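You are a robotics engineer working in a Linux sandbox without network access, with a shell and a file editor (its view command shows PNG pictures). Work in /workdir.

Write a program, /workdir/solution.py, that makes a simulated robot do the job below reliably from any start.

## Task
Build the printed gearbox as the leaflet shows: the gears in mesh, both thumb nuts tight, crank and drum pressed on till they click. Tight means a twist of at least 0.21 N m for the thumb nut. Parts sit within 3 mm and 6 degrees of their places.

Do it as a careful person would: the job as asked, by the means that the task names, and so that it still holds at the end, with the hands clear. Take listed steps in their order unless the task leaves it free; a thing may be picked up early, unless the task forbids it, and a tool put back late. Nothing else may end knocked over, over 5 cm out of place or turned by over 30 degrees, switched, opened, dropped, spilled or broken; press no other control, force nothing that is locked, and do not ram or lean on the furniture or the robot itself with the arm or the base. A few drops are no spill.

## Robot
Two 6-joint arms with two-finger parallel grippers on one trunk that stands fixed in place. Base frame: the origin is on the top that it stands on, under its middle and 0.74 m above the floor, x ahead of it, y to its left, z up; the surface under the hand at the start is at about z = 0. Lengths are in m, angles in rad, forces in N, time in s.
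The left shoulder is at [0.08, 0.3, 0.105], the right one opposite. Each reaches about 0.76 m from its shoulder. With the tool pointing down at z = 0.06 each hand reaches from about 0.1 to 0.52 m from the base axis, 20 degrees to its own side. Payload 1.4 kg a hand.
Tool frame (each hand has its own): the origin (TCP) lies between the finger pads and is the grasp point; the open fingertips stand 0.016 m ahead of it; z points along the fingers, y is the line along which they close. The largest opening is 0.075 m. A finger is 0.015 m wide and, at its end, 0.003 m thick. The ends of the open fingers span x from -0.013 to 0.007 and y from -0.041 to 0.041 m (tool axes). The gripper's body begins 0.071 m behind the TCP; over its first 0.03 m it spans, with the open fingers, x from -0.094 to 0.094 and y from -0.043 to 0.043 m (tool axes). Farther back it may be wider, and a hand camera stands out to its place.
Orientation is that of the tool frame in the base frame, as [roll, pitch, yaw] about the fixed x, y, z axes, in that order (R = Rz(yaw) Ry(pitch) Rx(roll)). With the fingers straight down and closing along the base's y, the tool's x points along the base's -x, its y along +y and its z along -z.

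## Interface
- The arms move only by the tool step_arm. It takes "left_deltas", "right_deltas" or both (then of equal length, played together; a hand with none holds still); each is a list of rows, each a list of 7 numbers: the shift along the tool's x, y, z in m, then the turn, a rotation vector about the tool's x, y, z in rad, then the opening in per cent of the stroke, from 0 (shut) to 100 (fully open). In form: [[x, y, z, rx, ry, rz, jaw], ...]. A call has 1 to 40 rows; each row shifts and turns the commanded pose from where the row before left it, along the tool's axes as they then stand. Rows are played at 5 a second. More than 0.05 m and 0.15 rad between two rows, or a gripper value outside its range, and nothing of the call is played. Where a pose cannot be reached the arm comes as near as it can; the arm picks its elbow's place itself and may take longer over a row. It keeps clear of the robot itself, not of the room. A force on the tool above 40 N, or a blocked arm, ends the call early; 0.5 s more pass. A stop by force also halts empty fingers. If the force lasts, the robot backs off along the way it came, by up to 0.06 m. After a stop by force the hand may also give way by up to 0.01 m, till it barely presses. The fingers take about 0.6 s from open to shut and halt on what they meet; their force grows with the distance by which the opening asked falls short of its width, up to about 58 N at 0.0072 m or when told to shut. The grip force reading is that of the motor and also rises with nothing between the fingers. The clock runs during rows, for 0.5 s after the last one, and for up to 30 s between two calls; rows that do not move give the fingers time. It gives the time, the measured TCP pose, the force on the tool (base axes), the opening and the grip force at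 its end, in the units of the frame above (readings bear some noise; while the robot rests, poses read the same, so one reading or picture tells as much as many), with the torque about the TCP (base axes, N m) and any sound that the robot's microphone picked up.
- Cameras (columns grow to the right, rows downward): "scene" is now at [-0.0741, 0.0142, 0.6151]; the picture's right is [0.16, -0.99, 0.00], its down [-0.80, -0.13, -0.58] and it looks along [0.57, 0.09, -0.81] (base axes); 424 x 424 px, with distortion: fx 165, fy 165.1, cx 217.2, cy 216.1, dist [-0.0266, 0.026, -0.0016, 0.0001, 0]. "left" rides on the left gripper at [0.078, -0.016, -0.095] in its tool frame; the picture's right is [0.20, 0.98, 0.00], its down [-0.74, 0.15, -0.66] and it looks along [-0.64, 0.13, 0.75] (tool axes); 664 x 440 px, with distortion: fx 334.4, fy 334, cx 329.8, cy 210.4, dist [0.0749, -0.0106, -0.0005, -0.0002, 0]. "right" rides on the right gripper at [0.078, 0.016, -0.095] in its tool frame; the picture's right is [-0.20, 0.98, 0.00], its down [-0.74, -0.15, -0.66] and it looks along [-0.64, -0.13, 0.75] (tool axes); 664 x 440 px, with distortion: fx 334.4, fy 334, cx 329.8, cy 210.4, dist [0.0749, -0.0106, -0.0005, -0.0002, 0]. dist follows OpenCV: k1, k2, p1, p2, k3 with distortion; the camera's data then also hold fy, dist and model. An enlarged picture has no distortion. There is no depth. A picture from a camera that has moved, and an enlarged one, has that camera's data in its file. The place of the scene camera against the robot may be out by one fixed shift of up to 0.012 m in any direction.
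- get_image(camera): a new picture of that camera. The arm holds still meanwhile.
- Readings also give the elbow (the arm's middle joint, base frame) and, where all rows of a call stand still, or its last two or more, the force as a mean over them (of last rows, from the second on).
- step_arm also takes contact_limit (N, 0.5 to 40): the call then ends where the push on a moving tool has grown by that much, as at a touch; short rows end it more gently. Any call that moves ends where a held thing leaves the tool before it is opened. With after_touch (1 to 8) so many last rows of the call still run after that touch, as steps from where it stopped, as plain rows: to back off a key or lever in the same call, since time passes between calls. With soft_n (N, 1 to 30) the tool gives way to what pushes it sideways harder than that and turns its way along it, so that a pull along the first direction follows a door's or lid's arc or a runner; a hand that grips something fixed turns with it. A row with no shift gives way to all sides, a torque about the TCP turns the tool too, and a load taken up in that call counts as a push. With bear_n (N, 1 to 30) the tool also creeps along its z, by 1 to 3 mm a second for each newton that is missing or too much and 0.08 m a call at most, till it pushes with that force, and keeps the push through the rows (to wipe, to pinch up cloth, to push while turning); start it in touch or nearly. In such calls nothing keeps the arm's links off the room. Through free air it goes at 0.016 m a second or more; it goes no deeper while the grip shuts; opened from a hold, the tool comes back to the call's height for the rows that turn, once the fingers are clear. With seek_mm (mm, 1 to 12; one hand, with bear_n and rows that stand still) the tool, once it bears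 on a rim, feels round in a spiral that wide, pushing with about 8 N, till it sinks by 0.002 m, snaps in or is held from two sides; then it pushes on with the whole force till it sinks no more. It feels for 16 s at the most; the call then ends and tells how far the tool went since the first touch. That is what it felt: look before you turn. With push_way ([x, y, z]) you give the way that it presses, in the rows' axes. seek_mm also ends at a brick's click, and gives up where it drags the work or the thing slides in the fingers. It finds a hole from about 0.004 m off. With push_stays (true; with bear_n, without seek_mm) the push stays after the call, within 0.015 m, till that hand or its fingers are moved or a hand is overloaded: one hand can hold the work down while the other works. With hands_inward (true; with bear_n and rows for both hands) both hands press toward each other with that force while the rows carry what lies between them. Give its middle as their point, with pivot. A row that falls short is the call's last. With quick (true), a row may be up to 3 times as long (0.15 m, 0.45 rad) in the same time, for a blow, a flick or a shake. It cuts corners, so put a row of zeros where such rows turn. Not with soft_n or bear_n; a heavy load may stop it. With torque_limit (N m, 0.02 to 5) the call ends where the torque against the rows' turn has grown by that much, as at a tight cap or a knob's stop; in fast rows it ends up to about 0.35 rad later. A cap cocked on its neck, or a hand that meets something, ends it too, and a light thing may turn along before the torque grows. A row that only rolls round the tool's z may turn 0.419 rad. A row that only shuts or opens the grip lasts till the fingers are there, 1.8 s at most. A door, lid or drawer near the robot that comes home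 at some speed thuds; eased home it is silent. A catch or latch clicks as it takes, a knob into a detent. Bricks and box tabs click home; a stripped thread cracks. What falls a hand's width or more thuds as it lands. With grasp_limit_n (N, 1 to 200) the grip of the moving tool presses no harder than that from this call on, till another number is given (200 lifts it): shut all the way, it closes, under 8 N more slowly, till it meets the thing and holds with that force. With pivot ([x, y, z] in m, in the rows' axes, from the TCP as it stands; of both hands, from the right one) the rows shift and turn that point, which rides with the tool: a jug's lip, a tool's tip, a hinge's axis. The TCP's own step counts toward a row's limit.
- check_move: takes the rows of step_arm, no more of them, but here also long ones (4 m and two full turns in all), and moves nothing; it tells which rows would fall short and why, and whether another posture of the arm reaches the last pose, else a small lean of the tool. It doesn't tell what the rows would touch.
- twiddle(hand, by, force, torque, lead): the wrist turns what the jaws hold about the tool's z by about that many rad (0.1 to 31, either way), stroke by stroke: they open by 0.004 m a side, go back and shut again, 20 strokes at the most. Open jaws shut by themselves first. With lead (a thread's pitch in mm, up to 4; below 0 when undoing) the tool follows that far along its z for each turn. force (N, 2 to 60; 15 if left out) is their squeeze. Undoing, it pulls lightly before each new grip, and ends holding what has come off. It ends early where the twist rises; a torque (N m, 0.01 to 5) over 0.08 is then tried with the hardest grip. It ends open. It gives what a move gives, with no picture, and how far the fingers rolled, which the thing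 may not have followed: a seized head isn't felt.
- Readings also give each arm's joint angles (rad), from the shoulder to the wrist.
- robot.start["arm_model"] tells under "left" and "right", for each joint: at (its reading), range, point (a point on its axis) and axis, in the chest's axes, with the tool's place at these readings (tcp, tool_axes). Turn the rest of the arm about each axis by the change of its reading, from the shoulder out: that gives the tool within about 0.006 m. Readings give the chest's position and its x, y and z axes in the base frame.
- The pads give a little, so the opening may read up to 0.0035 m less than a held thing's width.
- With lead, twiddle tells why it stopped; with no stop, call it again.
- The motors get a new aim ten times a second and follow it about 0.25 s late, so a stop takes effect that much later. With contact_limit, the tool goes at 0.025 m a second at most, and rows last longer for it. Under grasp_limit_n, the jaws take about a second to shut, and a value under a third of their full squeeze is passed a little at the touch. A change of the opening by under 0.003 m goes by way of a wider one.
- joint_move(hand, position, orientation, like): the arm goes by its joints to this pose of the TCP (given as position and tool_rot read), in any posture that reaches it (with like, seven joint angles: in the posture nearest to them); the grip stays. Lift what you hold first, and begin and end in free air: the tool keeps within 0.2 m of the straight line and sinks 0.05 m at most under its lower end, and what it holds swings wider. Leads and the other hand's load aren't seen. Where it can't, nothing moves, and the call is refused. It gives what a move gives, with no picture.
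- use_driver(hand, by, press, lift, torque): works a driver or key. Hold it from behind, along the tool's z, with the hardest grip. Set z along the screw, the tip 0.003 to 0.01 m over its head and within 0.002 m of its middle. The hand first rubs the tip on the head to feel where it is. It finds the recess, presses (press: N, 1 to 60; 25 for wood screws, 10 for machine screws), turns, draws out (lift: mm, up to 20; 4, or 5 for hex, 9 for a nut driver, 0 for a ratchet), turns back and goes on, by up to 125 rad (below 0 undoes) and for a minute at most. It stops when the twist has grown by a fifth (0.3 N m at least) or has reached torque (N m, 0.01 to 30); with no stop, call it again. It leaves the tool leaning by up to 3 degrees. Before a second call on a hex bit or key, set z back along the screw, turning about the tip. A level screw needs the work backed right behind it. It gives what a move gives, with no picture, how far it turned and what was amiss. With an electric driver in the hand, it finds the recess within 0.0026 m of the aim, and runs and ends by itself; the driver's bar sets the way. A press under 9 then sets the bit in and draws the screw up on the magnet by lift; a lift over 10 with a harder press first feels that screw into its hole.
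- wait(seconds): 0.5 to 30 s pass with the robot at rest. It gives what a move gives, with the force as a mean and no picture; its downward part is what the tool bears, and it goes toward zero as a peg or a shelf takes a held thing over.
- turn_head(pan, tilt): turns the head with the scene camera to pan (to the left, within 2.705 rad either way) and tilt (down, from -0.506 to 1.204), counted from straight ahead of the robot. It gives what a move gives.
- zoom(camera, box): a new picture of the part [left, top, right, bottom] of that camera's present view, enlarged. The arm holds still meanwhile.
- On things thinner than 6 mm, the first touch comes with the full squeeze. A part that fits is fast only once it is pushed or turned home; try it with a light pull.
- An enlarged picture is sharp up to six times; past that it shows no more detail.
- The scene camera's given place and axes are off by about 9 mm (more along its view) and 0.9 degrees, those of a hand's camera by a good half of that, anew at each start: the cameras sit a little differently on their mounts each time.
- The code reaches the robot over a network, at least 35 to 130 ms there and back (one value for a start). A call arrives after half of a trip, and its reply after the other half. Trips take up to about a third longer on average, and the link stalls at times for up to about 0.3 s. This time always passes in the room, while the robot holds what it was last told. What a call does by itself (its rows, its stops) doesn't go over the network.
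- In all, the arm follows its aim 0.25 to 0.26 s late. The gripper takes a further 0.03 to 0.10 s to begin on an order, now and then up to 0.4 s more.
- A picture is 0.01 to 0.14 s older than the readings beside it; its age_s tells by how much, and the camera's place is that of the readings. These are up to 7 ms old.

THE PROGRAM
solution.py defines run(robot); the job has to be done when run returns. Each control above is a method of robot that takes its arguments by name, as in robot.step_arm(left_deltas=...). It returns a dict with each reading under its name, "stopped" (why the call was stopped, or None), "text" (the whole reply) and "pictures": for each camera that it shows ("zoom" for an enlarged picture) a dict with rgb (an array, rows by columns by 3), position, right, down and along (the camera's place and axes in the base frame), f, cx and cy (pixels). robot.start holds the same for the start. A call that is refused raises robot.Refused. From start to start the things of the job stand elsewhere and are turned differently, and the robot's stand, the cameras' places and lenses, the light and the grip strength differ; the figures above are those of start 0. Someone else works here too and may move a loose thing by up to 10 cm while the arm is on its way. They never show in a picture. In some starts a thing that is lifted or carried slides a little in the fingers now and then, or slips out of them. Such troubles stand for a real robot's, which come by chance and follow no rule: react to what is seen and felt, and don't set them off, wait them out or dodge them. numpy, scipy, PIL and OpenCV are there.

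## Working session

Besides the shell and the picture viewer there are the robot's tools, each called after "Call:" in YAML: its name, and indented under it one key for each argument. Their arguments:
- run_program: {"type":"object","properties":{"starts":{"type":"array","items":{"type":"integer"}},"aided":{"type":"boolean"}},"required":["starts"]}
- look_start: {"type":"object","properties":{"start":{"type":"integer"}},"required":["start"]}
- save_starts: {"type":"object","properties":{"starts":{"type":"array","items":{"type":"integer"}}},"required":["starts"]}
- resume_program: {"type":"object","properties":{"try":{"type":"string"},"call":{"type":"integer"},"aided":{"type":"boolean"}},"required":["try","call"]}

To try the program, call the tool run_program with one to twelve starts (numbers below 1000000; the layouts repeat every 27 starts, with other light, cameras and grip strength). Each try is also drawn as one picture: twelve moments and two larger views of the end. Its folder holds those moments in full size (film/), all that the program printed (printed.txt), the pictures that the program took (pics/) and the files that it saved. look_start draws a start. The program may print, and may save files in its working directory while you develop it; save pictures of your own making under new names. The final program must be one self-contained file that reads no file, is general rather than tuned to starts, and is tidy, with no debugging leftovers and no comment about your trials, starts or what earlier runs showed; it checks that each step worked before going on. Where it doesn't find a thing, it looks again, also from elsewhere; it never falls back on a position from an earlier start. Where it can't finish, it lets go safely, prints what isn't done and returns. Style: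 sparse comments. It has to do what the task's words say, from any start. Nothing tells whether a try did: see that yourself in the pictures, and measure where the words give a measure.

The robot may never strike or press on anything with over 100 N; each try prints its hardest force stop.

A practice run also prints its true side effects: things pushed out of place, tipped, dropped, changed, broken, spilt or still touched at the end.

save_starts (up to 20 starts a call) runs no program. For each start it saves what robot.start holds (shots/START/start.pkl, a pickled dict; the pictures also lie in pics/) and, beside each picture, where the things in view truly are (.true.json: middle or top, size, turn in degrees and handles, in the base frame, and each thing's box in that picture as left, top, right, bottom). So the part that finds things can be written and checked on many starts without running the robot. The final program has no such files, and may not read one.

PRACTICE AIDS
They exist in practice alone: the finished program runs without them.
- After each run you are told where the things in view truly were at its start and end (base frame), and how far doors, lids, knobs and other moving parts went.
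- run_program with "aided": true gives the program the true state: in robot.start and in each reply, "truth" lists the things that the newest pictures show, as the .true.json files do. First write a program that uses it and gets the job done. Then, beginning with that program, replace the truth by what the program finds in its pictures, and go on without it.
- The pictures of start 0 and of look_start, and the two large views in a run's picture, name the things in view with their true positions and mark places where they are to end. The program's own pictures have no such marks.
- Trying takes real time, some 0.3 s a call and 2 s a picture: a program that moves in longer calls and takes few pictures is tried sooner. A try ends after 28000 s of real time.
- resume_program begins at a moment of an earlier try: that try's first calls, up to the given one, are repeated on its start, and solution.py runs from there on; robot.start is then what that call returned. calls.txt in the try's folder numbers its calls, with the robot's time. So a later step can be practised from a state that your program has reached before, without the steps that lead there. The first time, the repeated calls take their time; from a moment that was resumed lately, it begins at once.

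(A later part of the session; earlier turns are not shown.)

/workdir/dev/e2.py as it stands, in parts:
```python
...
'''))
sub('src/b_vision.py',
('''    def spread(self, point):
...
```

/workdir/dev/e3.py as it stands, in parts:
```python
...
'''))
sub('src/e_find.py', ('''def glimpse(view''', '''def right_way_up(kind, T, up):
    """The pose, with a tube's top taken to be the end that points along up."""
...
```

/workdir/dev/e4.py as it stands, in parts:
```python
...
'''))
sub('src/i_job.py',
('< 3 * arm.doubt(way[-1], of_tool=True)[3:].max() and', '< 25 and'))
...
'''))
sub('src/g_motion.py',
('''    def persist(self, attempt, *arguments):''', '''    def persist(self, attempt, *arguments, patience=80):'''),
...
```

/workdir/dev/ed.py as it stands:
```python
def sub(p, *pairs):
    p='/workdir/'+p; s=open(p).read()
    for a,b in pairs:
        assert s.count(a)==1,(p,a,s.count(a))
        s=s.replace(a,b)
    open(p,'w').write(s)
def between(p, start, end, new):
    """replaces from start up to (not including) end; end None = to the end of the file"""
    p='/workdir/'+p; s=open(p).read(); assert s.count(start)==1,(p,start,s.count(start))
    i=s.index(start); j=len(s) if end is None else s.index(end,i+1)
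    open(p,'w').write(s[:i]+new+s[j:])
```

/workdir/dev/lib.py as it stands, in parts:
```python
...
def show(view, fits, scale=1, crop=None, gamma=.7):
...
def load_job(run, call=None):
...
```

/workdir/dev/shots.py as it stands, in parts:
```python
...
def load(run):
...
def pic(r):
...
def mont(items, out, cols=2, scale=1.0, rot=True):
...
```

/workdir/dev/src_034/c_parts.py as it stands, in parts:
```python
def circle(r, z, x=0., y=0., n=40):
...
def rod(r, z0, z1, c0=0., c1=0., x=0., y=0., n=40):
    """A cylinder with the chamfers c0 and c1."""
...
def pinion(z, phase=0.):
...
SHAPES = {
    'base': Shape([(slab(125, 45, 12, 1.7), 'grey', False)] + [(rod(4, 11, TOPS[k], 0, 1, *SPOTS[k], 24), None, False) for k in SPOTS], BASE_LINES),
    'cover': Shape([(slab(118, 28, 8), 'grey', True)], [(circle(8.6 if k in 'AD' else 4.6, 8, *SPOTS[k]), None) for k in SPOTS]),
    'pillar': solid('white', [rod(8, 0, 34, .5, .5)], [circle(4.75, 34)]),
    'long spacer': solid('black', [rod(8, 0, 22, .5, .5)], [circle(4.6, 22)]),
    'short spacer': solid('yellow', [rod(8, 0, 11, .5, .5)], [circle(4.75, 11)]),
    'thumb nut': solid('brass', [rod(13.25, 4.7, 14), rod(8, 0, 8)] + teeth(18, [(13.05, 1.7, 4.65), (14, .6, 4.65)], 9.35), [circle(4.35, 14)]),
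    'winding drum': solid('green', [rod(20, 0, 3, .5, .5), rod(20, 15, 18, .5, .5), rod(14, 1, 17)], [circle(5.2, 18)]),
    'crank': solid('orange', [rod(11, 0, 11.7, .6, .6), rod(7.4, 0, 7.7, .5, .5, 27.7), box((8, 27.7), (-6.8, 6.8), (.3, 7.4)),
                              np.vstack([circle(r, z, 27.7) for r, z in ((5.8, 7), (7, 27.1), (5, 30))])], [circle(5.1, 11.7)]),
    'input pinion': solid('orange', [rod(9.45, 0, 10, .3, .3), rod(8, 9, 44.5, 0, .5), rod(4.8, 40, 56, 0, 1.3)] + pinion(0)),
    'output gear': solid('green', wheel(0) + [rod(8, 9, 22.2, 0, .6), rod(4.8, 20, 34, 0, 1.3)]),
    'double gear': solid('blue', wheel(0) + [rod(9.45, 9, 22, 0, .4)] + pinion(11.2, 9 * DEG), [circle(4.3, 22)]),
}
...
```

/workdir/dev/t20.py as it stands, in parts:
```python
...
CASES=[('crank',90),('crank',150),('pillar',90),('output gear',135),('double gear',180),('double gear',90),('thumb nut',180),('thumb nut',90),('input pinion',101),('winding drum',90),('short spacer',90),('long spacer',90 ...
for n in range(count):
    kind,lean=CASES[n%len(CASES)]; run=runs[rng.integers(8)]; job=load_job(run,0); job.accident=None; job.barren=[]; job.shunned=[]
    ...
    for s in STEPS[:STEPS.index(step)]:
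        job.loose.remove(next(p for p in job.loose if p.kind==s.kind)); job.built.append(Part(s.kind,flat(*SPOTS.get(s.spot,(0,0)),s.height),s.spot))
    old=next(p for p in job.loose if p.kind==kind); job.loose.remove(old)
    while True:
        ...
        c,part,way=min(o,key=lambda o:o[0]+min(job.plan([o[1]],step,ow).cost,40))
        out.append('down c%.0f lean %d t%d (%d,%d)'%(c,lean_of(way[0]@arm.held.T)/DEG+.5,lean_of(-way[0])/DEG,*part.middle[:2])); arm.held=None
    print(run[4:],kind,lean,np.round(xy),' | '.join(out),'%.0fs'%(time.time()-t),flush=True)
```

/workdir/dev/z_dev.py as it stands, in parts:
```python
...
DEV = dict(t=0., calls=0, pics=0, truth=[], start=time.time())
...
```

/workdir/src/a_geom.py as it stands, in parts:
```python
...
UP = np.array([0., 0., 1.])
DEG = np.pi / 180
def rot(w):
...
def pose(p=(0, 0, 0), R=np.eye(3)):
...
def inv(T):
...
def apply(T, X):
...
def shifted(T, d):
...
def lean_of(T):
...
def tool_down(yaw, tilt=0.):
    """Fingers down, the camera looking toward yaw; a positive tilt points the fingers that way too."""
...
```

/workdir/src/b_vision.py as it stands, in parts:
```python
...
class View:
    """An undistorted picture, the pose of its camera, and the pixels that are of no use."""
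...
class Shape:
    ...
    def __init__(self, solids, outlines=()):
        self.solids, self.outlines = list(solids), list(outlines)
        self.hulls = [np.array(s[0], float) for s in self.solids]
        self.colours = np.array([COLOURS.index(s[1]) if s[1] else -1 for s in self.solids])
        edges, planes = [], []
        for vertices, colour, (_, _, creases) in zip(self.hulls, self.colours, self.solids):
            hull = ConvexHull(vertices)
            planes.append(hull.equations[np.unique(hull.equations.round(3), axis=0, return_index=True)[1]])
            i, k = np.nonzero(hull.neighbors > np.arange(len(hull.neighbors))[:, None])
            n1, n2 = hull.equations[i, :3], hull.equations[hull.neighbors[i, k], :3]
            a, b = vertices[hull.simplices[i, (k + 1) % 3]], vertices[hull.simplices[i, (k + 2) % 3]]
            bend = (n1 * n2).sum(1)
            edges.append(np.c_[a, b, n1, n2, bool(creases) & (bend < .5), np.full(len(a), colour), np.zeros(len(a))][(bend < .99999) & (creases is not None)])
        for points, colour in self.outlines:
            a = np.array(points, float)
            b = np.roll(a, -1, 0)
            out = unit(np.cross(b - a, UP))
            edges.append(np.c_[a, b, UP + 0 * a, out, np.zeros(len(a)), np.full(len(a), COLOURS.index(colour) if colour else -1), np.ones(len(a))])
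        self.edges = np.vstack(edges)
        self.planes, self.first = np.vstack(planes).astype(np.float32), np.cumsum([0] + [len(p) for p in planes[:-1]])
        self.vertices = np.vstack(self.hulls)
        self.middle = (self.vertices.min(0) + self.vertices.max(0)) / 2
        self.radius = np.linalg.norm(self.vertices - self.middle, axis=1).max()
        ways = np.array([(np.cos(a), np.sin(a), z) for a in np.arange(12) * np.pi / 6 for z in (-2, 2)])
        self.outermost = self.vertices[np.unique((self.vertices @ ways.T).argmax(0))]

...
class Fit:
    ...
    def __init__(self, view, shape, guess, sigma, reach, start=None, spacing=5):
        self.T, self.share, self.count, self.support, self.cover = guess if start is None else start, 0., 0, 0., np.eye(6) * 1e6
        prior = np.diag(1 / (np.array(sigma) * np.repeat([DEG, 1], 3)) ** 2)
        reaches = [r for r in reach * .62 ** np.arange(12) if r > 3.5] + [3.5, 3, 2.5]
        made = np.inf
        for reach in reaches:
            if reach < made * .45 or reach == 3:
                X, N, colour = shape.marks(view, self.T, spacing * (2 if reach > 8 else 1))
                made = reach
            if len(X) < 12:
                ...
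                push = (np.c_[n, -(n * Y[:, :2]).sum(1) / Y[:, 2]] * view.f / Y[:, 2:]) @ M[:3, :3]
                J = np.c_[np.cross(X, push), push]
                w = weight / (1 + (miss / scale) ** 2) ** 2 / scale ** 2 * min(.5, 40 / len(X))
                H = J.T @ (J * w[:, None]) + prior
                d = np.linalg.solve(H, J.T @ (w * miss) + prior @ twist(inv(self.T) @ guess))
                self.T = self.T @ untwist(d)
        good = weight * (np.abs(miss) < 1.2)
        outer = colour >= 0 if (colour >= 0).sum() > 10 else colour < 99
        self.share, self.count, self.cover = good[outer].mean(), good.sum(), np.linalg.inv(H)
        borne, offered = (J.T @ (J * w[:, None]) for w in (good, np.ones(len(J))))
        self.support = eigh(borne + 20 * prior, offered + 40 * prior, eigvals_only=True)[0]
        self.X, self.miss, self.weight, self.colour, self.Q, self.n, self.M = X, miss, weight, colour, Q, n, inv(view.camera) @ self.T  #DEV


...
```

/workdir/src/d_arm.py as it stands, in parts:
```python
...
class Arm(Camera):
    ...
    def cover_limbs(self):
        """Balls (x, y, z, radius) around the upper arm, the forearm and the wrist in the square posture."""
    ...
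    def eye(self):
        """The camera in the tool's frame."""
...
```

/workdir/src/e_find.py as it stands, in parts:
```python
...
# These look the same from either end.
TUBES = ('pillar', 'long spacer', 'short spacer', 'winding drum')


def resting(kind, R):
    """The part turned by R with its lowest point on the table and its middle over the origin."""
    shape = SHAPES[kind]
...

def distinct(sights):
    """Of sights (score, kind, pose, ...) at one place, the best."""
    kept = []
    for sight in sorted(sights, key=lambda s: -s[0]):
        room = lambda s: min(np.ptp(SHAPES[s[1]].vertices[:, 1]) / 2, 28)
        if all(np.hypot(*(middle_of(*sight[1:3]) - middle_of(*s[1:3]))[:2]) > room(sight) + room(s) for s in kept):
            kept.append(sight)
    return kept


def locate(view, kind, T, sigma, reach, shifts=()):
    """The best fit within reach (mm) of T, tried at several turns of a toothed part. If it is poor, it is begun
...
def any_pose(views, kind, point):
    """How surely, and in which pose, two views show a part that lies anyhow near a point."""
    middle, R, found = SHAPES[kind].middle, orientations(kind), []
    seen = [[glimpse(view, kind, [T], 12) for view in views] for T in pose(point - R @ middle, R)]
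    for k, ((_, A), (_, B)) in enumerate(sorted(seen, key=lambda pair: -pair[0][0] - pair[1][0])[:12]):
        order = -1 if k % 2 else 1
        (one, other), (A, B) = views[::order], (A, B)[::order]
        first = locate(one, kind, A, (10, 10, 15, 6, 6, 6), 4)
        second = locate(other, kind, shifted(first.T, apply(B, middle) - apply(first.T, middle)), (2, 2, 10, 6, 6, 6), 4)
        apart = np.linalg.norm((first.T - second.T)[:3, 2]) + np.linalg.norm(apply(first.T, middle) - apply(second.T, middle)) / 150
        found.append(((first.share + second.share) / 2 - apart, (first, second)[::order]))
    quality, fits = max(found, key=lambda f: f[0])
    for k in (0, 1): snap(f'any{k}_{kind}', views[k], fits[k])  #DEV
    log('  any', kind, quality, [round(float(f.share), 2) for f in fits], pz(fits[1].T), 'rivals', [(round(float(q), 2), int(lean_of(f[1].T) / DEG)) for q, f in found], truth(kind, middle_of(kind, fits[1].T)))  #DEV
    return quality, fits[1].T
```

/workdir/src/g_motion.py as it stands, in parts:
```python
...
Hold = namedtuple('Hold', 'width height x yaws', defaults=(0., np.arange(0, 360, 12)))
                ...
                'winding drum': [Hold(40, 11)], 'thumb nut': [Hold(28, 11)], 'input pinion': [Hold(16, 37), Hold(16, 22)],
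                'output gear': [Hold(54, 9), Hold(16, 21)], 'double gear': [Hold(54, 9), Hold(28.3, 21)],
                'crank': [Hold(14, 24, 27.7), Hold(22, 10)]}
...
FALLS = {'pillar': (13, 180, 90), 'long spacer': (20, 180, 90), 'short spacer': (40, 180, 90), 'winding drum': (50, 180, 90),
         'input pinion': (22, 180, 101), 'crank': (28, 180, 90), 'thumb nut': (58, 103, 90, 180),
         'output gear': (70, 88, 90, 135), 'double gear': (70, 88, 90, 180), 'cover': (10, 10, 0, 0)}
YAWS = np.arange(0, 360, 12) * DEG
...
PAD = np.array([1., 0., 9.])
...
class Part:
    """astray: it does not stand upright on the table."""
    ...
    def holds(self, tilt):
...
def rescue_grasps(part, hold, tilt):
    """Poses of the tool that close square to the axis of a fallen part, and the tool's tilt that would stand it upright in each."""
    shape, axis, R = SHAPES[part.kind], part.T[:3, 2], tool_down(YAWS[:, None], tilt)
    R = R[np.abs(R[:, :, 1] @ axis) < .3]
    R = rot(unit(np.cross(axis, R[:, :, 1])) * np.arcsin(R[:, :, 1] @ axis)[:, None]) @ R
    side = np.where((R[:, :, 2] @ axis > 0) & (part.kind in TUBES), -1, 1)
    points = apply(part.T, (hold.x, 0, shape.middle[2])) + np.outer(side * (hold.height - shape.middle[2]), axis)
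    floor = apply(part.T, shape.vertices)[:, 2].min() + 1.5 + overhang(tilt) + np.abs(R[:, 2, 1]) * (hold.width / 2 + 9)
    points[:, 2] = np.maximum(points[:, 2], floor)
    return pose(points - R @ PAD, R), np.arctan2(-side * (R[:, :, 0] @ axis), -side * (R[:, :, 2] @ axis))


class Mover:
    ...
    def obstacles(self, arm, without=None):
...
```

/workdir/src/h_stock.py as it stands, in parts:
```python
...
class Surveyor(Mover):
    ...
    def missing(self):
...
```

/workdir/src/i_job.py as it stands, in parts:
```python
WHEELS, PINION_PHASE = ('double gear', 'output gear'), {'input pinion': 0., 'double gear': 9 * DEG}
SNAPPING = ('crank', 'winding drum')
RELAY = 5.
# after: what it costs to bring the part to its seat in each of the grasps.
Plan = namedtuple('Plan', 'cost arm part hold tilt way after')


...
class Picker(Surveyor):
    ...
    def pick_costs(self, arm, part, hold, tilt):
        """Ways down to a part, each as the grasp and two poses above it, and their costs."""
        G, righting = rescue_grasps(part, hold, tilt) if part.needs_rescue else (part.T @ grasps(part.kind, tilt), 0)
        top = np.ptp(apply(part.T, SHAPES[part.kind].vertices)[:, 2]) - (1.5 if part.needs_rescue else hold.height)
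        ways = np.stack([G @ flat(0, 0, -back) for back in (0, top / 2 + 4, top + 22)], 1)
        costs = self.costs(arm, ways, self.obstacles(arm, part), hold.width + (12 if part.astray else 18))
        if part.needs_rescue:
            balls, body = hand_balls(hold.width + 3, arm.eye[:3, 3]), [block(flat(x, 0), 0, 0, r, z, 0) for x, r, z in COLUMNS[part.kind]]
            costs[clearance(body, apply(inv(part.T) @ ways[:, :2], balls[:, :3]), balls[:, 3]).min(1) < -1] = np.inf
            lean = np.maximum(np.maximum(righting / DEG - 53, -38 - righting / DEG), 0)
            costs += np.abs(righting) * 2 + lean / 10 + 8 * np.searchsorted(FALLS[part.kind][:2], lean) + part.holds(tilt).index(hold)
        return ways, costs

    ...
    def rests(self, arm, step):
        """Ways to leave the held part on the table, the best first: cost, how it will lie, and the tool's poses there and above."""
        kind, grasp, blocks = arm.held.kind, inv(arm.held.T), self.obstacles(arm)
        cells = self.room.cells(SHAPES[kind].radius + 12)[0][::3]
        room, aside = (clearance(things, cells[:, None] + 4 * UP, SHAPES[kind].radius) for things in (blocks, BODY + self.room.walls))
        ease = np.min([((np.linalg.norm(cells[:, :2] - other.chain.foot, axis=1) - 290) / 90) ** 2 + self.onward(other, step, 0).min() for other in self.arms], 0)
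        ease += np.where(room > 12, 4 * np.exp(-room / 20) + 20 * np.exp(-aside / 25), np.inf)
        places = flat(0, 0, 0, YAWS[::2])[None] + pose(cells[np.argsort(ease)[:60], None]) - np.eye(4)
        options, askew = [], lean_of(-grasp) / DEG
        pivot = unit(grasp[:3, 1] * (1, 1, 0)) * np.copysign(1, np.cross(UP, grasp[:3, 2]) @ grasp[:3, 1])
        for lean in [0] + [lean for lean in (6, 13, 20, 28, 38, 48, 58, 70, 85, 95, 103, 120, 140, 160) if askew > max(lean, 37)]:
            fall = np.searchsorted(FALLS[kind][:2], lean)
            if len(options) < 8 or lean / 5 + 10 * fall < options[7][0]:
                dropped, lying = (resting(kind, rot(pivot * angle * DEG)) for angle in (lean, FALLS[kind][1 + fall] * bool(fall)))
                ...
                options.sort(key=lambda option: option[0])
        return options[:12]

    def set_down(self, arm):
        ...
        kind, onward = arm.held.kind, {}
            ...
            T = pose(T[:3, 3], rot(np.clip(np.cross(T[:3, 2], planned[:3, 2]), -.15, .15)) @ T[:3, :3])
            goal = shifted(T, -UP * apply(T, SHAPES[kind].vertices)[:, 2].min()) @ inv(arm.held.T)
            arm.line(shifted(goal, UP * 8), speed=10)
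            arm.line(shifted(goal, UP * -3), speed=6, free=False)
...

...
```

```bash
cd /workdir/dev && sed -i 's/job.loose.remove(next(p for p in job.loose if p.kind==s.kind));/[job.loose.remove(p) for p in [p for p in job.loose if p.kind==s.kind][:1]];/; s/old=next(p for p in job.loose if p.kind==kind); job.loose.remove(old)/old=next((p for p in job.loose if p.kind==kind),job.loose[0]); job.loose.remove(old)/' t20.py; cat /tmp/a.txt | cut -c1-200; python3 - <<'EOF'
from lib import *
for s in (29,30,32,34,38,39,41,42):
    j=load_job('034_start%d'%s,0); print(s,len(j.loose),len(j.built),j.missing())
EOF
(python3 t20.py 1 24 > /tmp/a.txt 2>&1 &) ; python3 t20.py 2 24 | tail -19; sleep 20; tail -n +6 /tmp/a.txt
```

```text
start34 crank 90 [289. 201.] pick l c9 t-32 | down c7 lean 13 t45 (140,60) | pick l c1 t0 7s
start32 crank 150 [289. 358.] pick l c26 t-32 | down c30 lean 85 t33 (160,20) | pick r c8 t48 | down c6 lean 6 t36 (180,-40) | pick l c1 t0 17s
start39 pillar 90 [ 312. -125.] pick r c12 t42 | down c8 lean 13 t35 (340,-240) | pick r c2 t16 4s
start38 output gear 135 [257. 323.] pick l c17 t32 | down c18 lean 70 t33 (140,60) | pick r c1 t8 5s
29 16 0 []
30 16 0 []
32 16 0 []
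34 16 0 []
38 16 0 []
39 15 0 ['pillar']
41 16 0 []
42 16 0 []
start41 double gear 90 [376. 255.] pick l c8 t-38 | down c6 lean 13 t39 (180,-40) | pick r c1 t0 6s
start32 thumb nut 180 [352.  29.] pick r c37 t-38 | down c33 lean 103 t38 (160,20) | pick l c9 t42 | down c6 lean 13 t34 (340,280) | pick l c1 t0 14s
start29 thumb nut 90 [ 350. -121.] pick r c9 t-32 | down c6 lean 20 t38 (180,20) | pick l c1 t0 5s
start38 input pinion 101 [212. 104.] pick l c21 t24 | down c23 lean 38 t39 (140,120) | pick r c11 t-32 | down c8 lean 20 t49 (180,60) | pick l c1 t0 16s
start29 winding drum 90 [104. 148.] pick l c10 t-20 | down c9 lean 28 t41 (340,320) | pick l c1 t0 6s
start30 short spacer 90 [298.  18.] pick r c10 t42 | down c9 lean 13 t34 (160,-20) | pick l c2 t0 4s
start39 long spacer 90 [214. -86.] pick l c9 t42 | down c7 lean 13 t35 (-60,140) | pick l c1 t0 4s
start39 crank 90 [183. 151.] pick r c29 t8 | down c23 lean 48 t34 (340,-200) | pick l c9 t37 | down c8 lean 13 t40 (300,340) | pick l c2 t0 14s
start39 crank 150 [122. 196.] pick l c25 t-32 | down c28 lean 70 t48 (280,-240) | pick r c8 t-38 | down c5 lean 6 t46 (340,-200) | pick r c2 t0 15s
start30 pillar 90 [113. 262.] pick l c30 t-38 | down c5 lean 6 t46 (160,-20) | pick l c1 t8 5s
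start30 output gear 135 [413. 408.] pick l c35 t0 | down c35 lean 85 t51 (140,-40) | pick r c8 t42 | down c8 lean 13 t35 (140,-40) | pick l c1 t0 17s
start32 double gear 180 [385. 440.] pick l c38 t42 | down c45 lean 103 t35 (-40,120) | pick l c37 t-32 | down c45 lean 103 t45 (180,0) | pick r c37 t37 | down c47 lean 103 t40 (-40,120) | pick l c37 t-32 | down c44 lean 103 t44 (180,0) 90s
start39 double gear 90 [299. 131.] pick r c9 t42 | down c7 lean 13 t35 (280,-280) | pick r c1 t0 7s
start30 thumb nut 180 [188. 110.] pick l c29 t-32 | down c35 lean 103 t45 (140,20) | pick r c9 t37 | down c7 lean 20 t33 (200,0) | pick l c1 t0 12s
start30 thumb nut 90 [240.  81.] pick l c23 t0 | down c14 lean 58 t32 (320,440) | pick l c1 t0 6s
start38 input pinion 101 [209. 112.] pick l c22 t16 | down c25 lean 38 t47 (100,100) | pick l c10 t-32 | down c8 lean 20 t49 (320,320) | pick l c1 t0 17s
start34 winding drum 90 [322. 261.] pick l c10 t-20 | down c9 lean 28 t42 (160,20) | pick r c1 t8 9s
start29 short spacer 90 [264. -52.] pick r c19 t-10 | down c12 lean 38 t41 (160,-20) | pick l c2 t0 8s
start42 long spacer 90 [242. 130.] pick l c15 t42 | down c7 lean 13 t35 (-40,140) | pick l c1 t0 6s
start41 double gear 90 [429. 429.] pick l c9 t48 | down c6 lean 6 t35 (200,-20) | pick r c1 t0 6s
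start34 thumb nut 180 [ 256. -132.] pick r c29 t-32 | down c35 lean 103 t44 (160,20) | pick l c9 t37 | down c7 lean 20 t33 (140,60) | pick l c1 t0 15s
start39 thumb nut 90 [255.   5.] pick r c15 t42 | down c7 lean 13 t34 (200,-60) | pick l c1 t0 6s
start30 input pinion 101 [288. 321.] pick l c12 t42 | down c9 lean 13 t46 (100,100) | pick l c1 t0 3s
start39 winding drum 90 [328. 210.] pick l c9 t42 | down c6 lean 13 t35 (320,300) | pick l c1 t0 5s
start29 short spacer 90 [271. -24.] pick l c11 t32 | down c10 lean 28 t29 (180,20) | pick l c2 t0 7s
start30 long spacer 90 [370. 158.] pick l c17 t42 | down c7 lean 13 t35 (180,140) | pick l c1 t0 4s
start42 crank 90 [207. 162.] pick r c15 t24 | down c10 lean 28 t37 (140,-60) | pick l c1 t0 4s
start38 crank 150 [467. 290.] pick l c26 t32 | down c31 lean 85 t37 (160,80) | pick r c7 t48 | down c6 lean 6 t36 (200,60) | pick l c1 t0 15s
start34 pillar 90 [ 370. -219.] pick r c10 t42 | down c6 lean 13 t35 (140,60) | pick l c1 t8 3s
start32 output gear 135 [361. 298.] pick l c16 t42 | down c16 lean 58 t36 (300,380) | pick l c1 t0 5s
start34 double gear 180 [263. 190.] pick l c37 t37 | down c46 lean 103 t40 (260,340) | pick l c37 t-32 | down c45 lean 103 t45 (240,0) | pick l c37 t37 | down c46 lean 103 t39 (140,40) | pick r c37 t37 | down c47 lean 103 t39 (140,40) 91s
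start30 double gear 90 [216. 234.] pick l c12 t-10 | down c12 lean 38 t42 (160,-20) | pick l c1 t0 8s
start30 thumb nut 180 [192.  88.] pick l c29 t-32 | down c35 lean 103 t44 (140,20) | pick r c9 t37 | down c8 lean 20 t32 (140,20) | pick l c1 t0 12s
start38 thumb nut 90 [323. -93.] pick r c16 t42 | down c7 lean 20 t27 (180,20) | pick l c1 t0 4s
start30 input pinion 101 [318. 335.] pick l c23 t8 | down c27 lean 58 t51 (160,-19) | pick r c11 t-32 | down c9 lean 20 t49 (160,-20) | pick l c1 t0 17s
start30 winding drum 90 [462. 277.] pick l c9 t-32 | down c7 lean 20 t38 (160,-20) | pick l c1 t0 9s
start29 short spacer 90 [ 204. -110.] pick r c9 t37 | down c9 lean 20 t33 (220,20) | pick l c2 t0 5s
start41 long spacer 90 [231.  67.] pick l c9 t37 | down c8 lean 20 t32 (220,60) | pick l c1 t8 6s
```

```bash
cd /workdir/dev && cat > e5.py <<'EOF'
from ed import *
sub('src/g_motion.py', ("'output gear': (70, 88, 90, 135), 'double gear': (70, 88, 90, 180)", "'output gear': (72, 92, 90, 135), 'double gear': (72, 92, 90, 180)"),
 ("'double gear': [Hold(54, 9), Hold(28.3, 21)]", "'double gear': [Hold(54, 9), Hold(54, 2), Hold(28.3, 21)]"))
sub('src/i_job.py', ("""            lean = np.maximum(np.maximum(righting / DEG - 53, -38 - righting / DEG), 0)
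            costs += np.abs(righting) * 2 + lean / 10 + 8 * np.searchsorted(FALLS[part.kind][:2], lean) + part.holds(tilt).index(hold)
""", """            lean = np.maximum(np.maximum(righting / DEG - 50, (-62 if part.kind in WHEELS else -38) - righting / DEG), 0)
            costs += np.abs(righting) * 2 + lean / 10 + 8 * np.searchsorted(FALLS[part.kind][:2], lean) + part.holds(tilt).index(hold)
"""))
between('src/i_job.py', "        for lean in [0] + [lean for", "        return options[:12]", '''        for lean, height in RELEASES:
            fall = np.searchsorted(FALLS[kind][:2], lean)
            risk = lean / 6 + 12 * fall + height / 5
            if (not lean or askew > max(lean, 37)) and not (height and fall) and (len(options) < 8 or risk < options[7][0]):
                released, lying = (resting(kind, rot(pivot * angle * DEG)) for angle in (lean, FALLS[kind][1 + fall] * bool(fall)))
                ways = np.stack([shifted(places @ released @ grasp, UP * lift) for lift in (height, 35)], 2)
                costs = self.costs(arm, ways.reshape(-1, 2, 4, 4), blocks, arm.gap + 10).reshape(ways.shape[:2]) + np.sort(ease)[:60, None] + risk
                options += [(cost.min(), Part(kind, place[cost.argmin()] @ lying, astray=bool(fall)), way[cost.argmin()])
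                            for cost, place, way in zip(costs, places, ways) if cost.min() < np.inf]
                options.sort(key=lambda option: option[0])
''')
sub('src/i_job.py', ("RELAY = 5.\n", """RELAY = 5.
# How a part may be let go over the table: its lean and its height.
RELEASES = [*product((0, 6, 13, 20, 28, 38, 48, 58, 72), [0]), (58, 12), (72, 12), (72, 24), *product((90, 97, 103, 120, 140, 160), [0])]
"""),
("""            goal = shifted(T, -UP * apply(T, SHAPES[kind].vertices)[:, 2].min()) @ inv(arm.held.T)
""", """            goal = shifted(T, UP * (underside(kind, planned) - underside(kind, T))) @ inv(arm.held.T)
"""))
sub('src/e_find.py', ("def distinct(sights):", '''def underside(kind, T):
    return apply(T, SHAPES[kind].vertices)[:, 2].min()


def distinct(sights):'''))
sub('src/g_motion.py', ("floor = apply(part.T, shape.vertices)[:, 2].min() + 1.5", "floor = underside(part.kind, part.T) + 1.5"))
EOF
python3 e5.py; sed -i "s/^for n in range(count):/if len(sys.argv)>3: CASES=[CASES[int(k)] for k in sys.argv[3:]]\nfor n in range(count):/; s/'down c%.0f lean %d t%d (%d,%d)'%(c,/'down c%.0f h%d lean %d t%d (%d,%d)'%(c,underside(kind,way[0]@arm.held.T)+.5,/" t20.py; (python3 t20.py 1 6 4 > /tmp/a.txt 2>&1 &) ; python3 t20.py 2 8 3 4 6 4; sleep 5; cat /tmp/a.txt
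```

```text
start41 output gear 135 [337. 158.] pick l c16 t-20 | down c15 h0 lean 72 t43 (160,-20) | pick l c1 t0 6s
start32 double gear 180 [343. 279.] pick l c22 t48 | down c32 h0 lean 90 t42 (-40,120) | pick r c8 t32 | down c10 h0 lean 28 t30 (-40,120) | pick l c1 t0 20s
start42 thumb nut 180 [325. -59.] pick r c30 t-32 | down c34 h0 lean 103 t45 (320,260) | pick l c9 t-32 | down c6 h0 lean 20 t38 (340,380) | pick l c1 t0 14s
start42 double gear 180 [244. 147.] pick l c23 t48 | down c33 h0 lean 90 t42 (140,-80) | pick r c8 t32 | down c9 h0 lean 28 t30 (300,-200) | pick r c1 t0 20s
start38 output gear 135 [288. 208.] pick r c15 t24 | down c17 h0 lean 72 t39 (320,-260) | pick r c1 t8 6s
start39 double gear 180 [259. 184.] pick l c23 t48 | down c33 h0 lean 90 t42 (-40,120) | pick r c8 t32 | down c9 h0 lean 28 t30 (400,-320) | pick r c1 t0 20s
start34 thumb nut 180 [296. -97.] pick r c30 t42 | down c33 h0 lean 103 t35 (200,0) | pick l c9 t42 | down c6 h0 lean 20 t27 (140,60) | pick l c1 t0 13s
start34 double gear 180 [264. 188.] pick l c23 t48 | down c34 h0 lean 90 t41 (200,240) | pick r c7 t42 | down c8 h0 lean 13 t35 (120,100) | pick l c1 t0 22s
start34 double gear 180 [292. 216.] pick l c23 t48 | down c34 h0 lean 90 t41 (180,220) | pick r c8 t42 | down c8 h0 lean 20 t28 (120,100) | pick l c1 t0 22s
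start38 double gear 180 [253. 209.] pick l c23 t48 | down c32 h0 lean 90 t42 (180,80) | pick r c7 t37 | down c8 h0 lean 20 t33 (180,80) | pick l c1 t0 19s
start34 double gear 180 [257. 227.] pick r c23 t48 | down c34 h0 lean 90 t41 (100,-100) | pick l c9 t32 | down c9 h0 lean 28 t30 (140,40) | pick l c1 t0 22s
start34 double gear 180 [288. 213.] pick l c23 t48 | down c34 h0 lean 90 t42 (200,240) | pick r c7 t42 | down c8 h0 lean 20 t28 (140,40) | pick l c1 t0 21s
start39 double gear 180 [284. 168.] pick l c22 t48 | down c33 h0 lean 90 t42 (-40,120) | pick r c8 t32 | down c9 h0 lean 28 t30 (400,-320) | pick r c1 t0 20s
start41 double gear 180 [401. 283.] pick l c23 t48 | down c33 h0 lean 90 t41 (260,200) | pick r c7 t37 | down c8 h0 lean 20 t33 (200,-20) | pick r c1 t0 19s
```

```bash
cd /workdir/dev && python3 - <<'EOF'
from lib import *
job=load_job('034_start30',0)
for arm in job.arms[:1]:
    arm.limbs=arm.cover_limbs(); arm.held=None; print(arm.chain.limits/DEG)
    cells=job.room.cells(40)[0]; blocks=job.obstacles(arm)
    for tilt in (-45,-50,-55,-60,-65,50,55,60,65,70):
        row=[]
        for h in (27,35,43,51,59,70):
            R=tool_down(YAWS[:,None],tilt*DEG); P=pose(cells[::3,None]+UP*h-R@PAD,R).reshape(-1,1,4,4)
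            c=job.costs(arm,P,blocks,64); row.append('%5.1f/%-4d'%(c.min(),np.isfinite(c).sum()))
        print(tilt,*row)
EOF
```

```text
[[-148.    173.  ]
 [ -88.    118.  ]
 [  22.92  175.  ]
 [ -88.     88.  ]
 [   2.    178.  ]
 [-118.    118.  ]]
-45   6.0/403    1.1/490    0.7/525    0.7/561    0.8/559    0.8/556 
-50   inf/0     13.1/312    1.9/392    1.1/433    1.0/475    1.0/473 
-55   inf/0      inf/0     29.2/251    3.4/327    1.4/362    1.3/398 
-60   inf/0      inf/0      inf/0      inf/0      6.1/251    1.7/304 
-65   inf/0      inf/0      inf/0      inf/0      inf/0      5.8/184 
50   2.6/1026   0.6/1060   0.3/1086   0.2/1091   0.1/1098   0.1/1130
55   inf/0      6.6/973    0.9/1031   0.3/1041   0.2/1064   0.1/1074
60   inf/0      inf/0     18.3/910    1.9/984    0.5/1015   0.2/1045
65   inf/0      inf/0      inf/0      inf/0      4.3/965    0.5/999 
70   inf/0      inf/0      inf/0      inf/0      inf/0      4.3/940 
```

```bash
cd /workdir/dev && ls ../runs/035_start*/keep/*inspect*; cat t18.py | head -30; cat > t21.py <<'EOF'
from lib import *
def views_of(f):
    kind,point,vs,tr=pickle.load(open(f,'rb')); views=[]
    for rgb,f_,c,cam,blind,table,white in vs:
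        v=View(dict(rgb=rgb,f=f_,cx=c[0],cy=c[1],right=cam[:3,0],down=cam[:3,1],along=cam[:3,2],position=cam[:3,3]/1e3),np.float32(table)); v.blind=blind
        if white is not None: v.maps['white']=white
        views.append(v)
    t=min(tr,key=lambda t:np.linalg.norm(np.array(t['centre'])*1e3-point)) if tr else {}
    return kind,point,views,t
if __name__=='__main__':
    ims=[]
    def log(*a): print(*[('%.2f'%x if isinstance(x,(float,np.floating)) else x) for x in a])
    def snap(name,view,fit): ims.append((name[:14],show(view,[fit],1,330)))
    for f in sorted(sum([glob.glob('/workdir/runs/%s*_inspect.pkl'%p) for p in sys.argv[1:]],[])):
        kind,point,views,t=views_of(f); t0=time.time(); print(f[14:35],'truth tilt',t.get('tilt'),t.get('centre'),end=' '); any_pose(views,kind,point)
    mont(ims,'/workdir/pics/a.png',6,.7)
EOF
python3 t21.py '035_start*/keep/' | cut -c1-330
```

```text
../runs/035_start0/keep/069_inspect.pkl
../runs/035_start0/keep/135_inspect.pkl
../runs/035_start0/keep/186_inspect.pkl
../runs/035_start0/keep/194_inspect.pkl
../runs/035_start4/keep/067_inspect.pkl
../runs/035_start4/keep/141_inspect.pkl
../runs/035_start4/keep/188_inspect.pkl
from lib import *
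job=load_job('035_start4',188)
arm,v=hand_view(job,'035_start4',156,'left')
st=pickle.load(open('/workdir/shots/4/start.pkl','rb')); p=st['pictures']['scene']
cam=camera_of(p)@job.head.slip
im=cv2.imread('/workdir/runs/035_start4/film/09_287s.png')[:,120:520,::-1].copy(); S=3
im=cv2.resize(im,None,fx=S,fy=S,interpolation=cv2.INTER_CUBIC)
K=np.array([[p['f'],0,p['cx']],[0,p['fy'],p['cy']],[0,0,1]])
def px(X): return (cv2.projectPoints(apply(inv(cam),X).reshape(-1,1,3),np.zeros(3),np.zeros(3),K,np.array(p['dist'],float))[0][:,0]+.5)*400/424*S
c,r=arm.balls(arm.q,55)
print('q',arm.q/DEG,pz(arm.T))
for C,R in zip(c[-40:],r[-40:]):
    d=unit(C-cam[:3,3]); a=unit(np.cross(d,UP)); b=np.cross(d,a); t=np.arange(40)*2*np.pi/40
    P=px(C+R*(np.outer(np.cos(t),a)+np.outer(np.sin(t),b))); cv2.polylines(im,[P.astype(np.int32)],True,(0,255,0),1)
w=job.room.walls[0]; 
P=px(np.array([apply(flat(w[0],w[1],0,w[2]),(x,-500,0)) for x in range(-160,760,20)])); cv2.polylines(im,[P.astype(np.int32)],False,(255,0,0),1)
cv2.imwrite('/workdir/pics/a.png',im[350:950,0:750,::-1])
for dz in (0,-13,-27):
    q=arm.chain.solve(shifted(arm.T,UP*dz)); c,r=arm.balls(q,55)
    d=np.array([[clearance([b],c[i:i+1],r[i:i+1]) for b in job.room.walls[:1]+BODY] for i in range(len(r))]); print(dz,d.min(0),d.argmin(0)-len(r), c[-13])
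job=load_job('035_start4',188)
for a in job.arms: a.angles=SALUTE-a.error(SALUTE); a.held=None
job.loose=[q for q in job.loose if not (q.kind=='double gear' and q.T[0,3]>150 and q.T[1,3]>100)]
part=Part('double gear',pose((64.2,52,23.5),rot(UP*1.36)@rot((np.pi,0,0))),astray=True); job.loose.append(part)
pl=job.plan([part],STEPS[3],{}); arm=pl.arm; print(pl.cost,pl.tilt/DEG)
for T in [*pl.way,arm.chain.forward(job.rise(arm,arm.chain.solve(pl.way[-1]),job.obstacles(arm))[-1])]:
    q=arm.chain.solve(T); c,r=arm.balls(q,66)
    d=np.array([[clearance([b],c[i:i+1],r[i:i+1]) for b in job.room.walls[:1]+BODY] for i in range(len(r))]); print(q/DEG,d.min(0),d.argmin(0)-len(r),c[-13])
035_start0/keep/069_i truth tilt 180 [0.354, -0.153, 0.011] 035_start0/keep/135_i truth tilt None None 035_start0/keep/186_i truth tilt 0 [0.227, 0.329, 0.017] 035_start0/keep/194_i truth tilt None None 035_start4/keep/067_i truth tilt 0 [0.293, 0.071, 0.027] 035_start4/keep/141_i truth tilt 180 [0.351, 0.19, 0.011] 035_start4/kTraceback (most recent call last):
  File "/workdir/dev/t21.py", line 16, in <module>
    mont(ims,'/workdir/pics/a.png',6,.7)
    ~~~~^^^^^^^^^^^^^^^^^^^^^^^^^^^^^^^^
  File "/workdir/dev/shots.py", line 14, in mont
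    w=max(i.width for i in ims);h=max(i.height for i in ims)
ValueError: max() iterable argument is empty
```

```bash
cd /workdir/dev && sed -i 's/^    for f in sorted/    import lib; lib.log,lib.snap=log,snap\n    for f in sorted/' t21.py && python3 t21.py '035_start*/keep/' | cut -c1-330
```

```text
035_start0/keep/069_i truth tilt 180 [0.354, -0.153, 0.011]   any long spacer 0.68 [0.74, 0.69] (353.9 -151.6 0.2 yaw 4.6 lean 1.7) rivals [(0.68, 1), (0.26, 60), (0.26, 56), (0.42, 6), (0.62, 1), (0.24, 70), (0.67, 1), (0.25, 61), (0.29, 57), (0.25, 55), (0.18, 73), (0.34, 11)] 
035_start0/keep/135_i truth tilt None None   any input pinion 0.74 [0.77, 0.79] (249.7 251.1 18.7 yaw -38.8 lean 99.1) rivals [(0.71, 101), (0.47, 93), (0.72, 102), (0.72, 103), (0.74, 99), (0.3, 83), (0.4, 112), (0.22, 77), (0.17, 136), (0.11, 60), (0.21, 125), (0.14, 76)] 
035_start0/keep/186_i truth tilt 0 [0.227, 0.329, 0.017]   any output gear 0.79 [0.88, 0.76] (281.1 293.5 15.7 yaw 76.1 lean 166.0) rivals [(0.79, 165), (0.24, 17), (0.78, 165), (0.41, 156), (0.21, 5), (0.13, 24), (0.13, 15), (0.14, 15), (0.4, 14), (0.44, 156), (0.17, 12), (0.79, 165)] 
035_start0/keep/194_i truth tilt None None   any input pinion 0.73 [0.84, 0.8] (249.5 251.4 18.7 yaw -36.1 lean 100.7) rivals [(0.72, 100), (0.52, 95), (0.73, 100), (0.68, 95), (0.33, 84), (0.63, 105), (0.3, 82), (0.63, 107), (0.16, 134), (0.11, 60), (0.19, 125), (0.26, 87)] 
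035_start4/keep/067_i truth tilt 0 [0.293, 0.071, 0.027]   any crank 0.67 [0.6, 0.89] (297.3 76.5 12.9 yaw -89.5 lean 0.1) rivals [(0.67, 0), (0.39, 29), (0.19, 26), (0.15, 25), (0.18, 88), (0.12, 4), (0.27, 23), (0.06, 175), (0.11, 87), (0.23, 144), (0.17, 88), (0.19, 28)] 
035_start4/keep/141_i truth tilt 180 [0.351, 0.19, 0.011]   any double gear 0.91 [0.94, 0.92] (362.7 183.0 20.3 yaw -18.0 lean 179.1) rivals [(0.9, 0), (0.9, 179), (0.9, 0), (0.21, 11), (0.9, 0), (0.9, 179), (0.9, 179), (0.18, 15), (0.25, 164), (0.91, 179), (0.91, 179), (0.15, 16)] 
035_start4/keep/188_i truth tilt 180 [0.058, 0.049, 0.011]   any double gear 0.83 [0.82, 0.88] (64.1 52.1 23.4 yaw 41.8 lean 179.9) rivals [(0.44, 8), (0.55, 2), (0.81, 179), (0.83, 179), (0.68, 0), (0.72, 0), (0.51, 3), (0.59, 2), (0.81, 179), (0.73, 0), (0.81, 179), (0.34, 1)] 
```

View /workdir/pics/a.png

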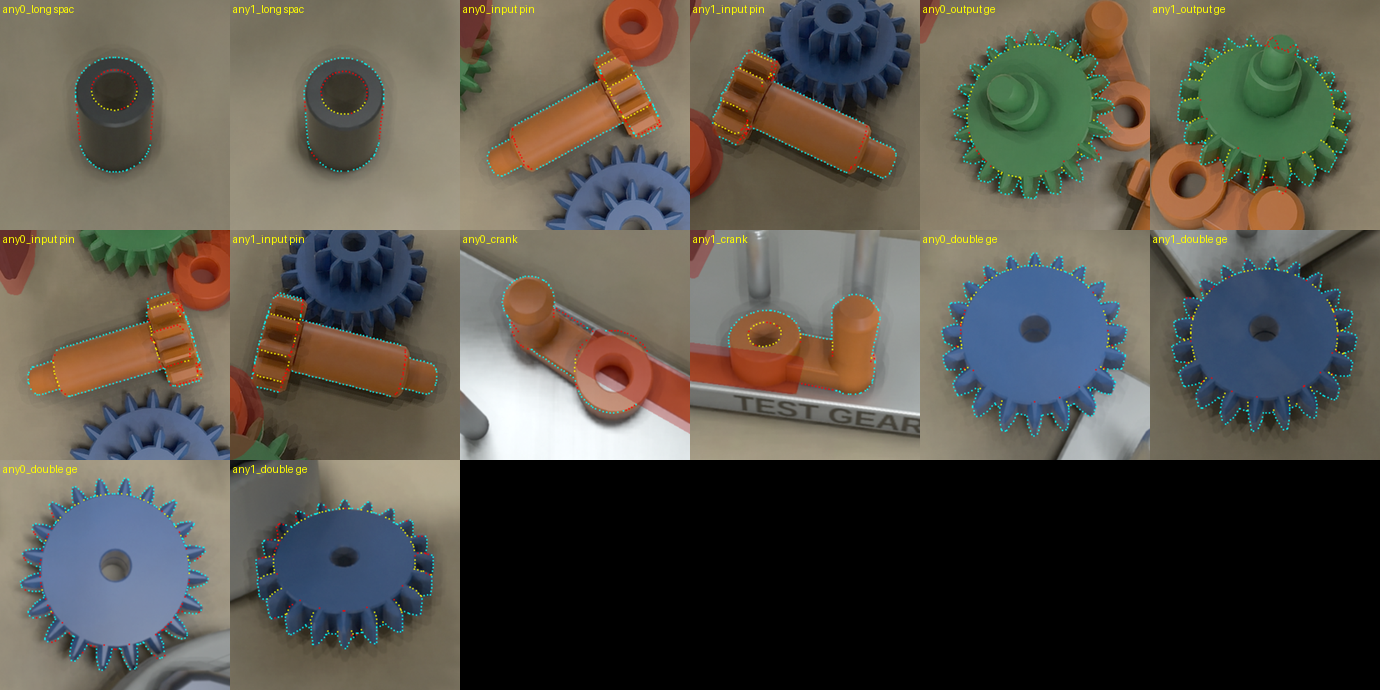

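```bash
cd /workdir/dev && cat > e5.py <<'EOF'
from ed import *
sub('src/b_vision.py', ("np.c_[a, b, UP + 0 * a, out,", "np.c_[a, b, np.where(a[:, 2:] > 0, UP, -UP), out,"),
 ("self.T, self.share, self.count, self.support, self.cover = guess if start is None else start, 0., 0, 0., np.eye(6) * 1e6",
  "self.T, self.cover = guess if start is None else start, np.eye(6) * 1e6\n        self.share = self.count = self.merit = self.support = 0."),
 ("self.share, self.count, self.cover = good[outer].mean(), good.sum(), np.linalg.inv(H)", "self.share, self.count, self.merit, self.cover = good[outer].mean(), good.sum(), (good - .35).sum(), np.linalg.inv(H)"))
sub('src/c_parts.py', ("[circle(4.35, 14)]", "[circle(4.35, 14), circle(4.35, 0)]"), ("[circle(5.1, 11.7)]", "[circle(5.1, 11.7), circle(5.1, 0)]"),
 ("+ pinion(0)),", "+ pinion(0), [circle(4.3, 0)]),"), ("rod(4.8, 20, 34, 0, 1.3)]),", "rod(4.8, 20, 34, 0, 1.3)], [circle(4.3, 0)]),"), ("[circle(4.3, 22)]", "[circle(4.3, 22), circle(4.3, 0)]"))
sub('src/e_find.py', ("""    for k in (0, 1): snap(f'any""", """    if kind in DISCS:
        twins = [locate(view, kind, fit.T @ pose(UP * 2 * DISCS[kind], rot((np.pi, 0, 0))), (2, 2, 3, 2, 2, 2), 2) for view, fit in zip(views, fits)]
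        log('  twins', [(int(lean_of(f.T) / DEG), int(f.merit), round(float(underside(kind, f.T)), 1)) for f in (*fits, *twins)])  #DEV
        fits = max(fits, twins, key=lambda pair: pair[0].merit + pair[1].merit)
    for k in (0, 1): snap(f'any"""),
 ("""'winding drum')

""", """'winding drum')
# These have much the same silhouette when turned over about this height.
DISCS = {'double gear': 5, 'output gear': 5, 'thumb nut': 9.35}

"""))
EOF
python3 e5.py;  python3 t21.py '035_start*/keep/' | cut -c1-250 | grep -A1 twins
```

```text
035_start0/keep/186_i truth tilt 0 [0.227, 0.329, 0.017]   twins [(165, 151, -18.3), (165, 120, -18.2), (14, 173, 0.2), (14, 149, 0.5)]
  any output gear 0.79 [0.88, 0.81] (280.7 291.1 6.0 yaw 76.1 lean 14.1) rivals [(0.79, 165), (0.24, 17), (0.78, 165), (0.43, 156), (0.21, 5), (0.13, 24), (0.13, 15), (0.14, 15), (0.4, 14), (0.44, 156), (0.17, 12), (0.79, 165)] 
--
035_start4/keep/141_i truth tilt 180 [0.351, 0.19, 0.011]   twins [(179, 193, -3.8), (179, 187, -1.8), (0, 116, 8.0), (0, 118, 10.0)]
  any double gear 0.91 [0.93, 0.92] (362.7 183.0 20.3 yaw 180.0 lean 179.2) rivals [(0.9, 0), (0.9, 179), (0.9, 0), (0.21, 11), (0.9, 0), (0.91, 179), (0.9, 179), (0.18, 15), (0.24, 164), (0.9, 179), (0.9, 179), (0.15, 16)] 
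035_start4/keep/188_i truth tilt 180 [0.058, 0.049, 0.011]   twins [(179, 155, 1.0), (179, 154, 1.4), (0, 71, 12.9), (0, 91, 13.4)]
  any double gear 0.83 [0.81, 0.89] (64.1 52.0 23.5 yaw 41.8 lean 179.9) rivals [(0.44, 8), (0.55, 2), (0.81, 179), (0.83, 179), (0.68, 0), (0.72, 0), (0.51, 3), (0.59, 2), (0.8, 179), (0.73, 0), (0.81, 179), (0.34, 1)] 
```

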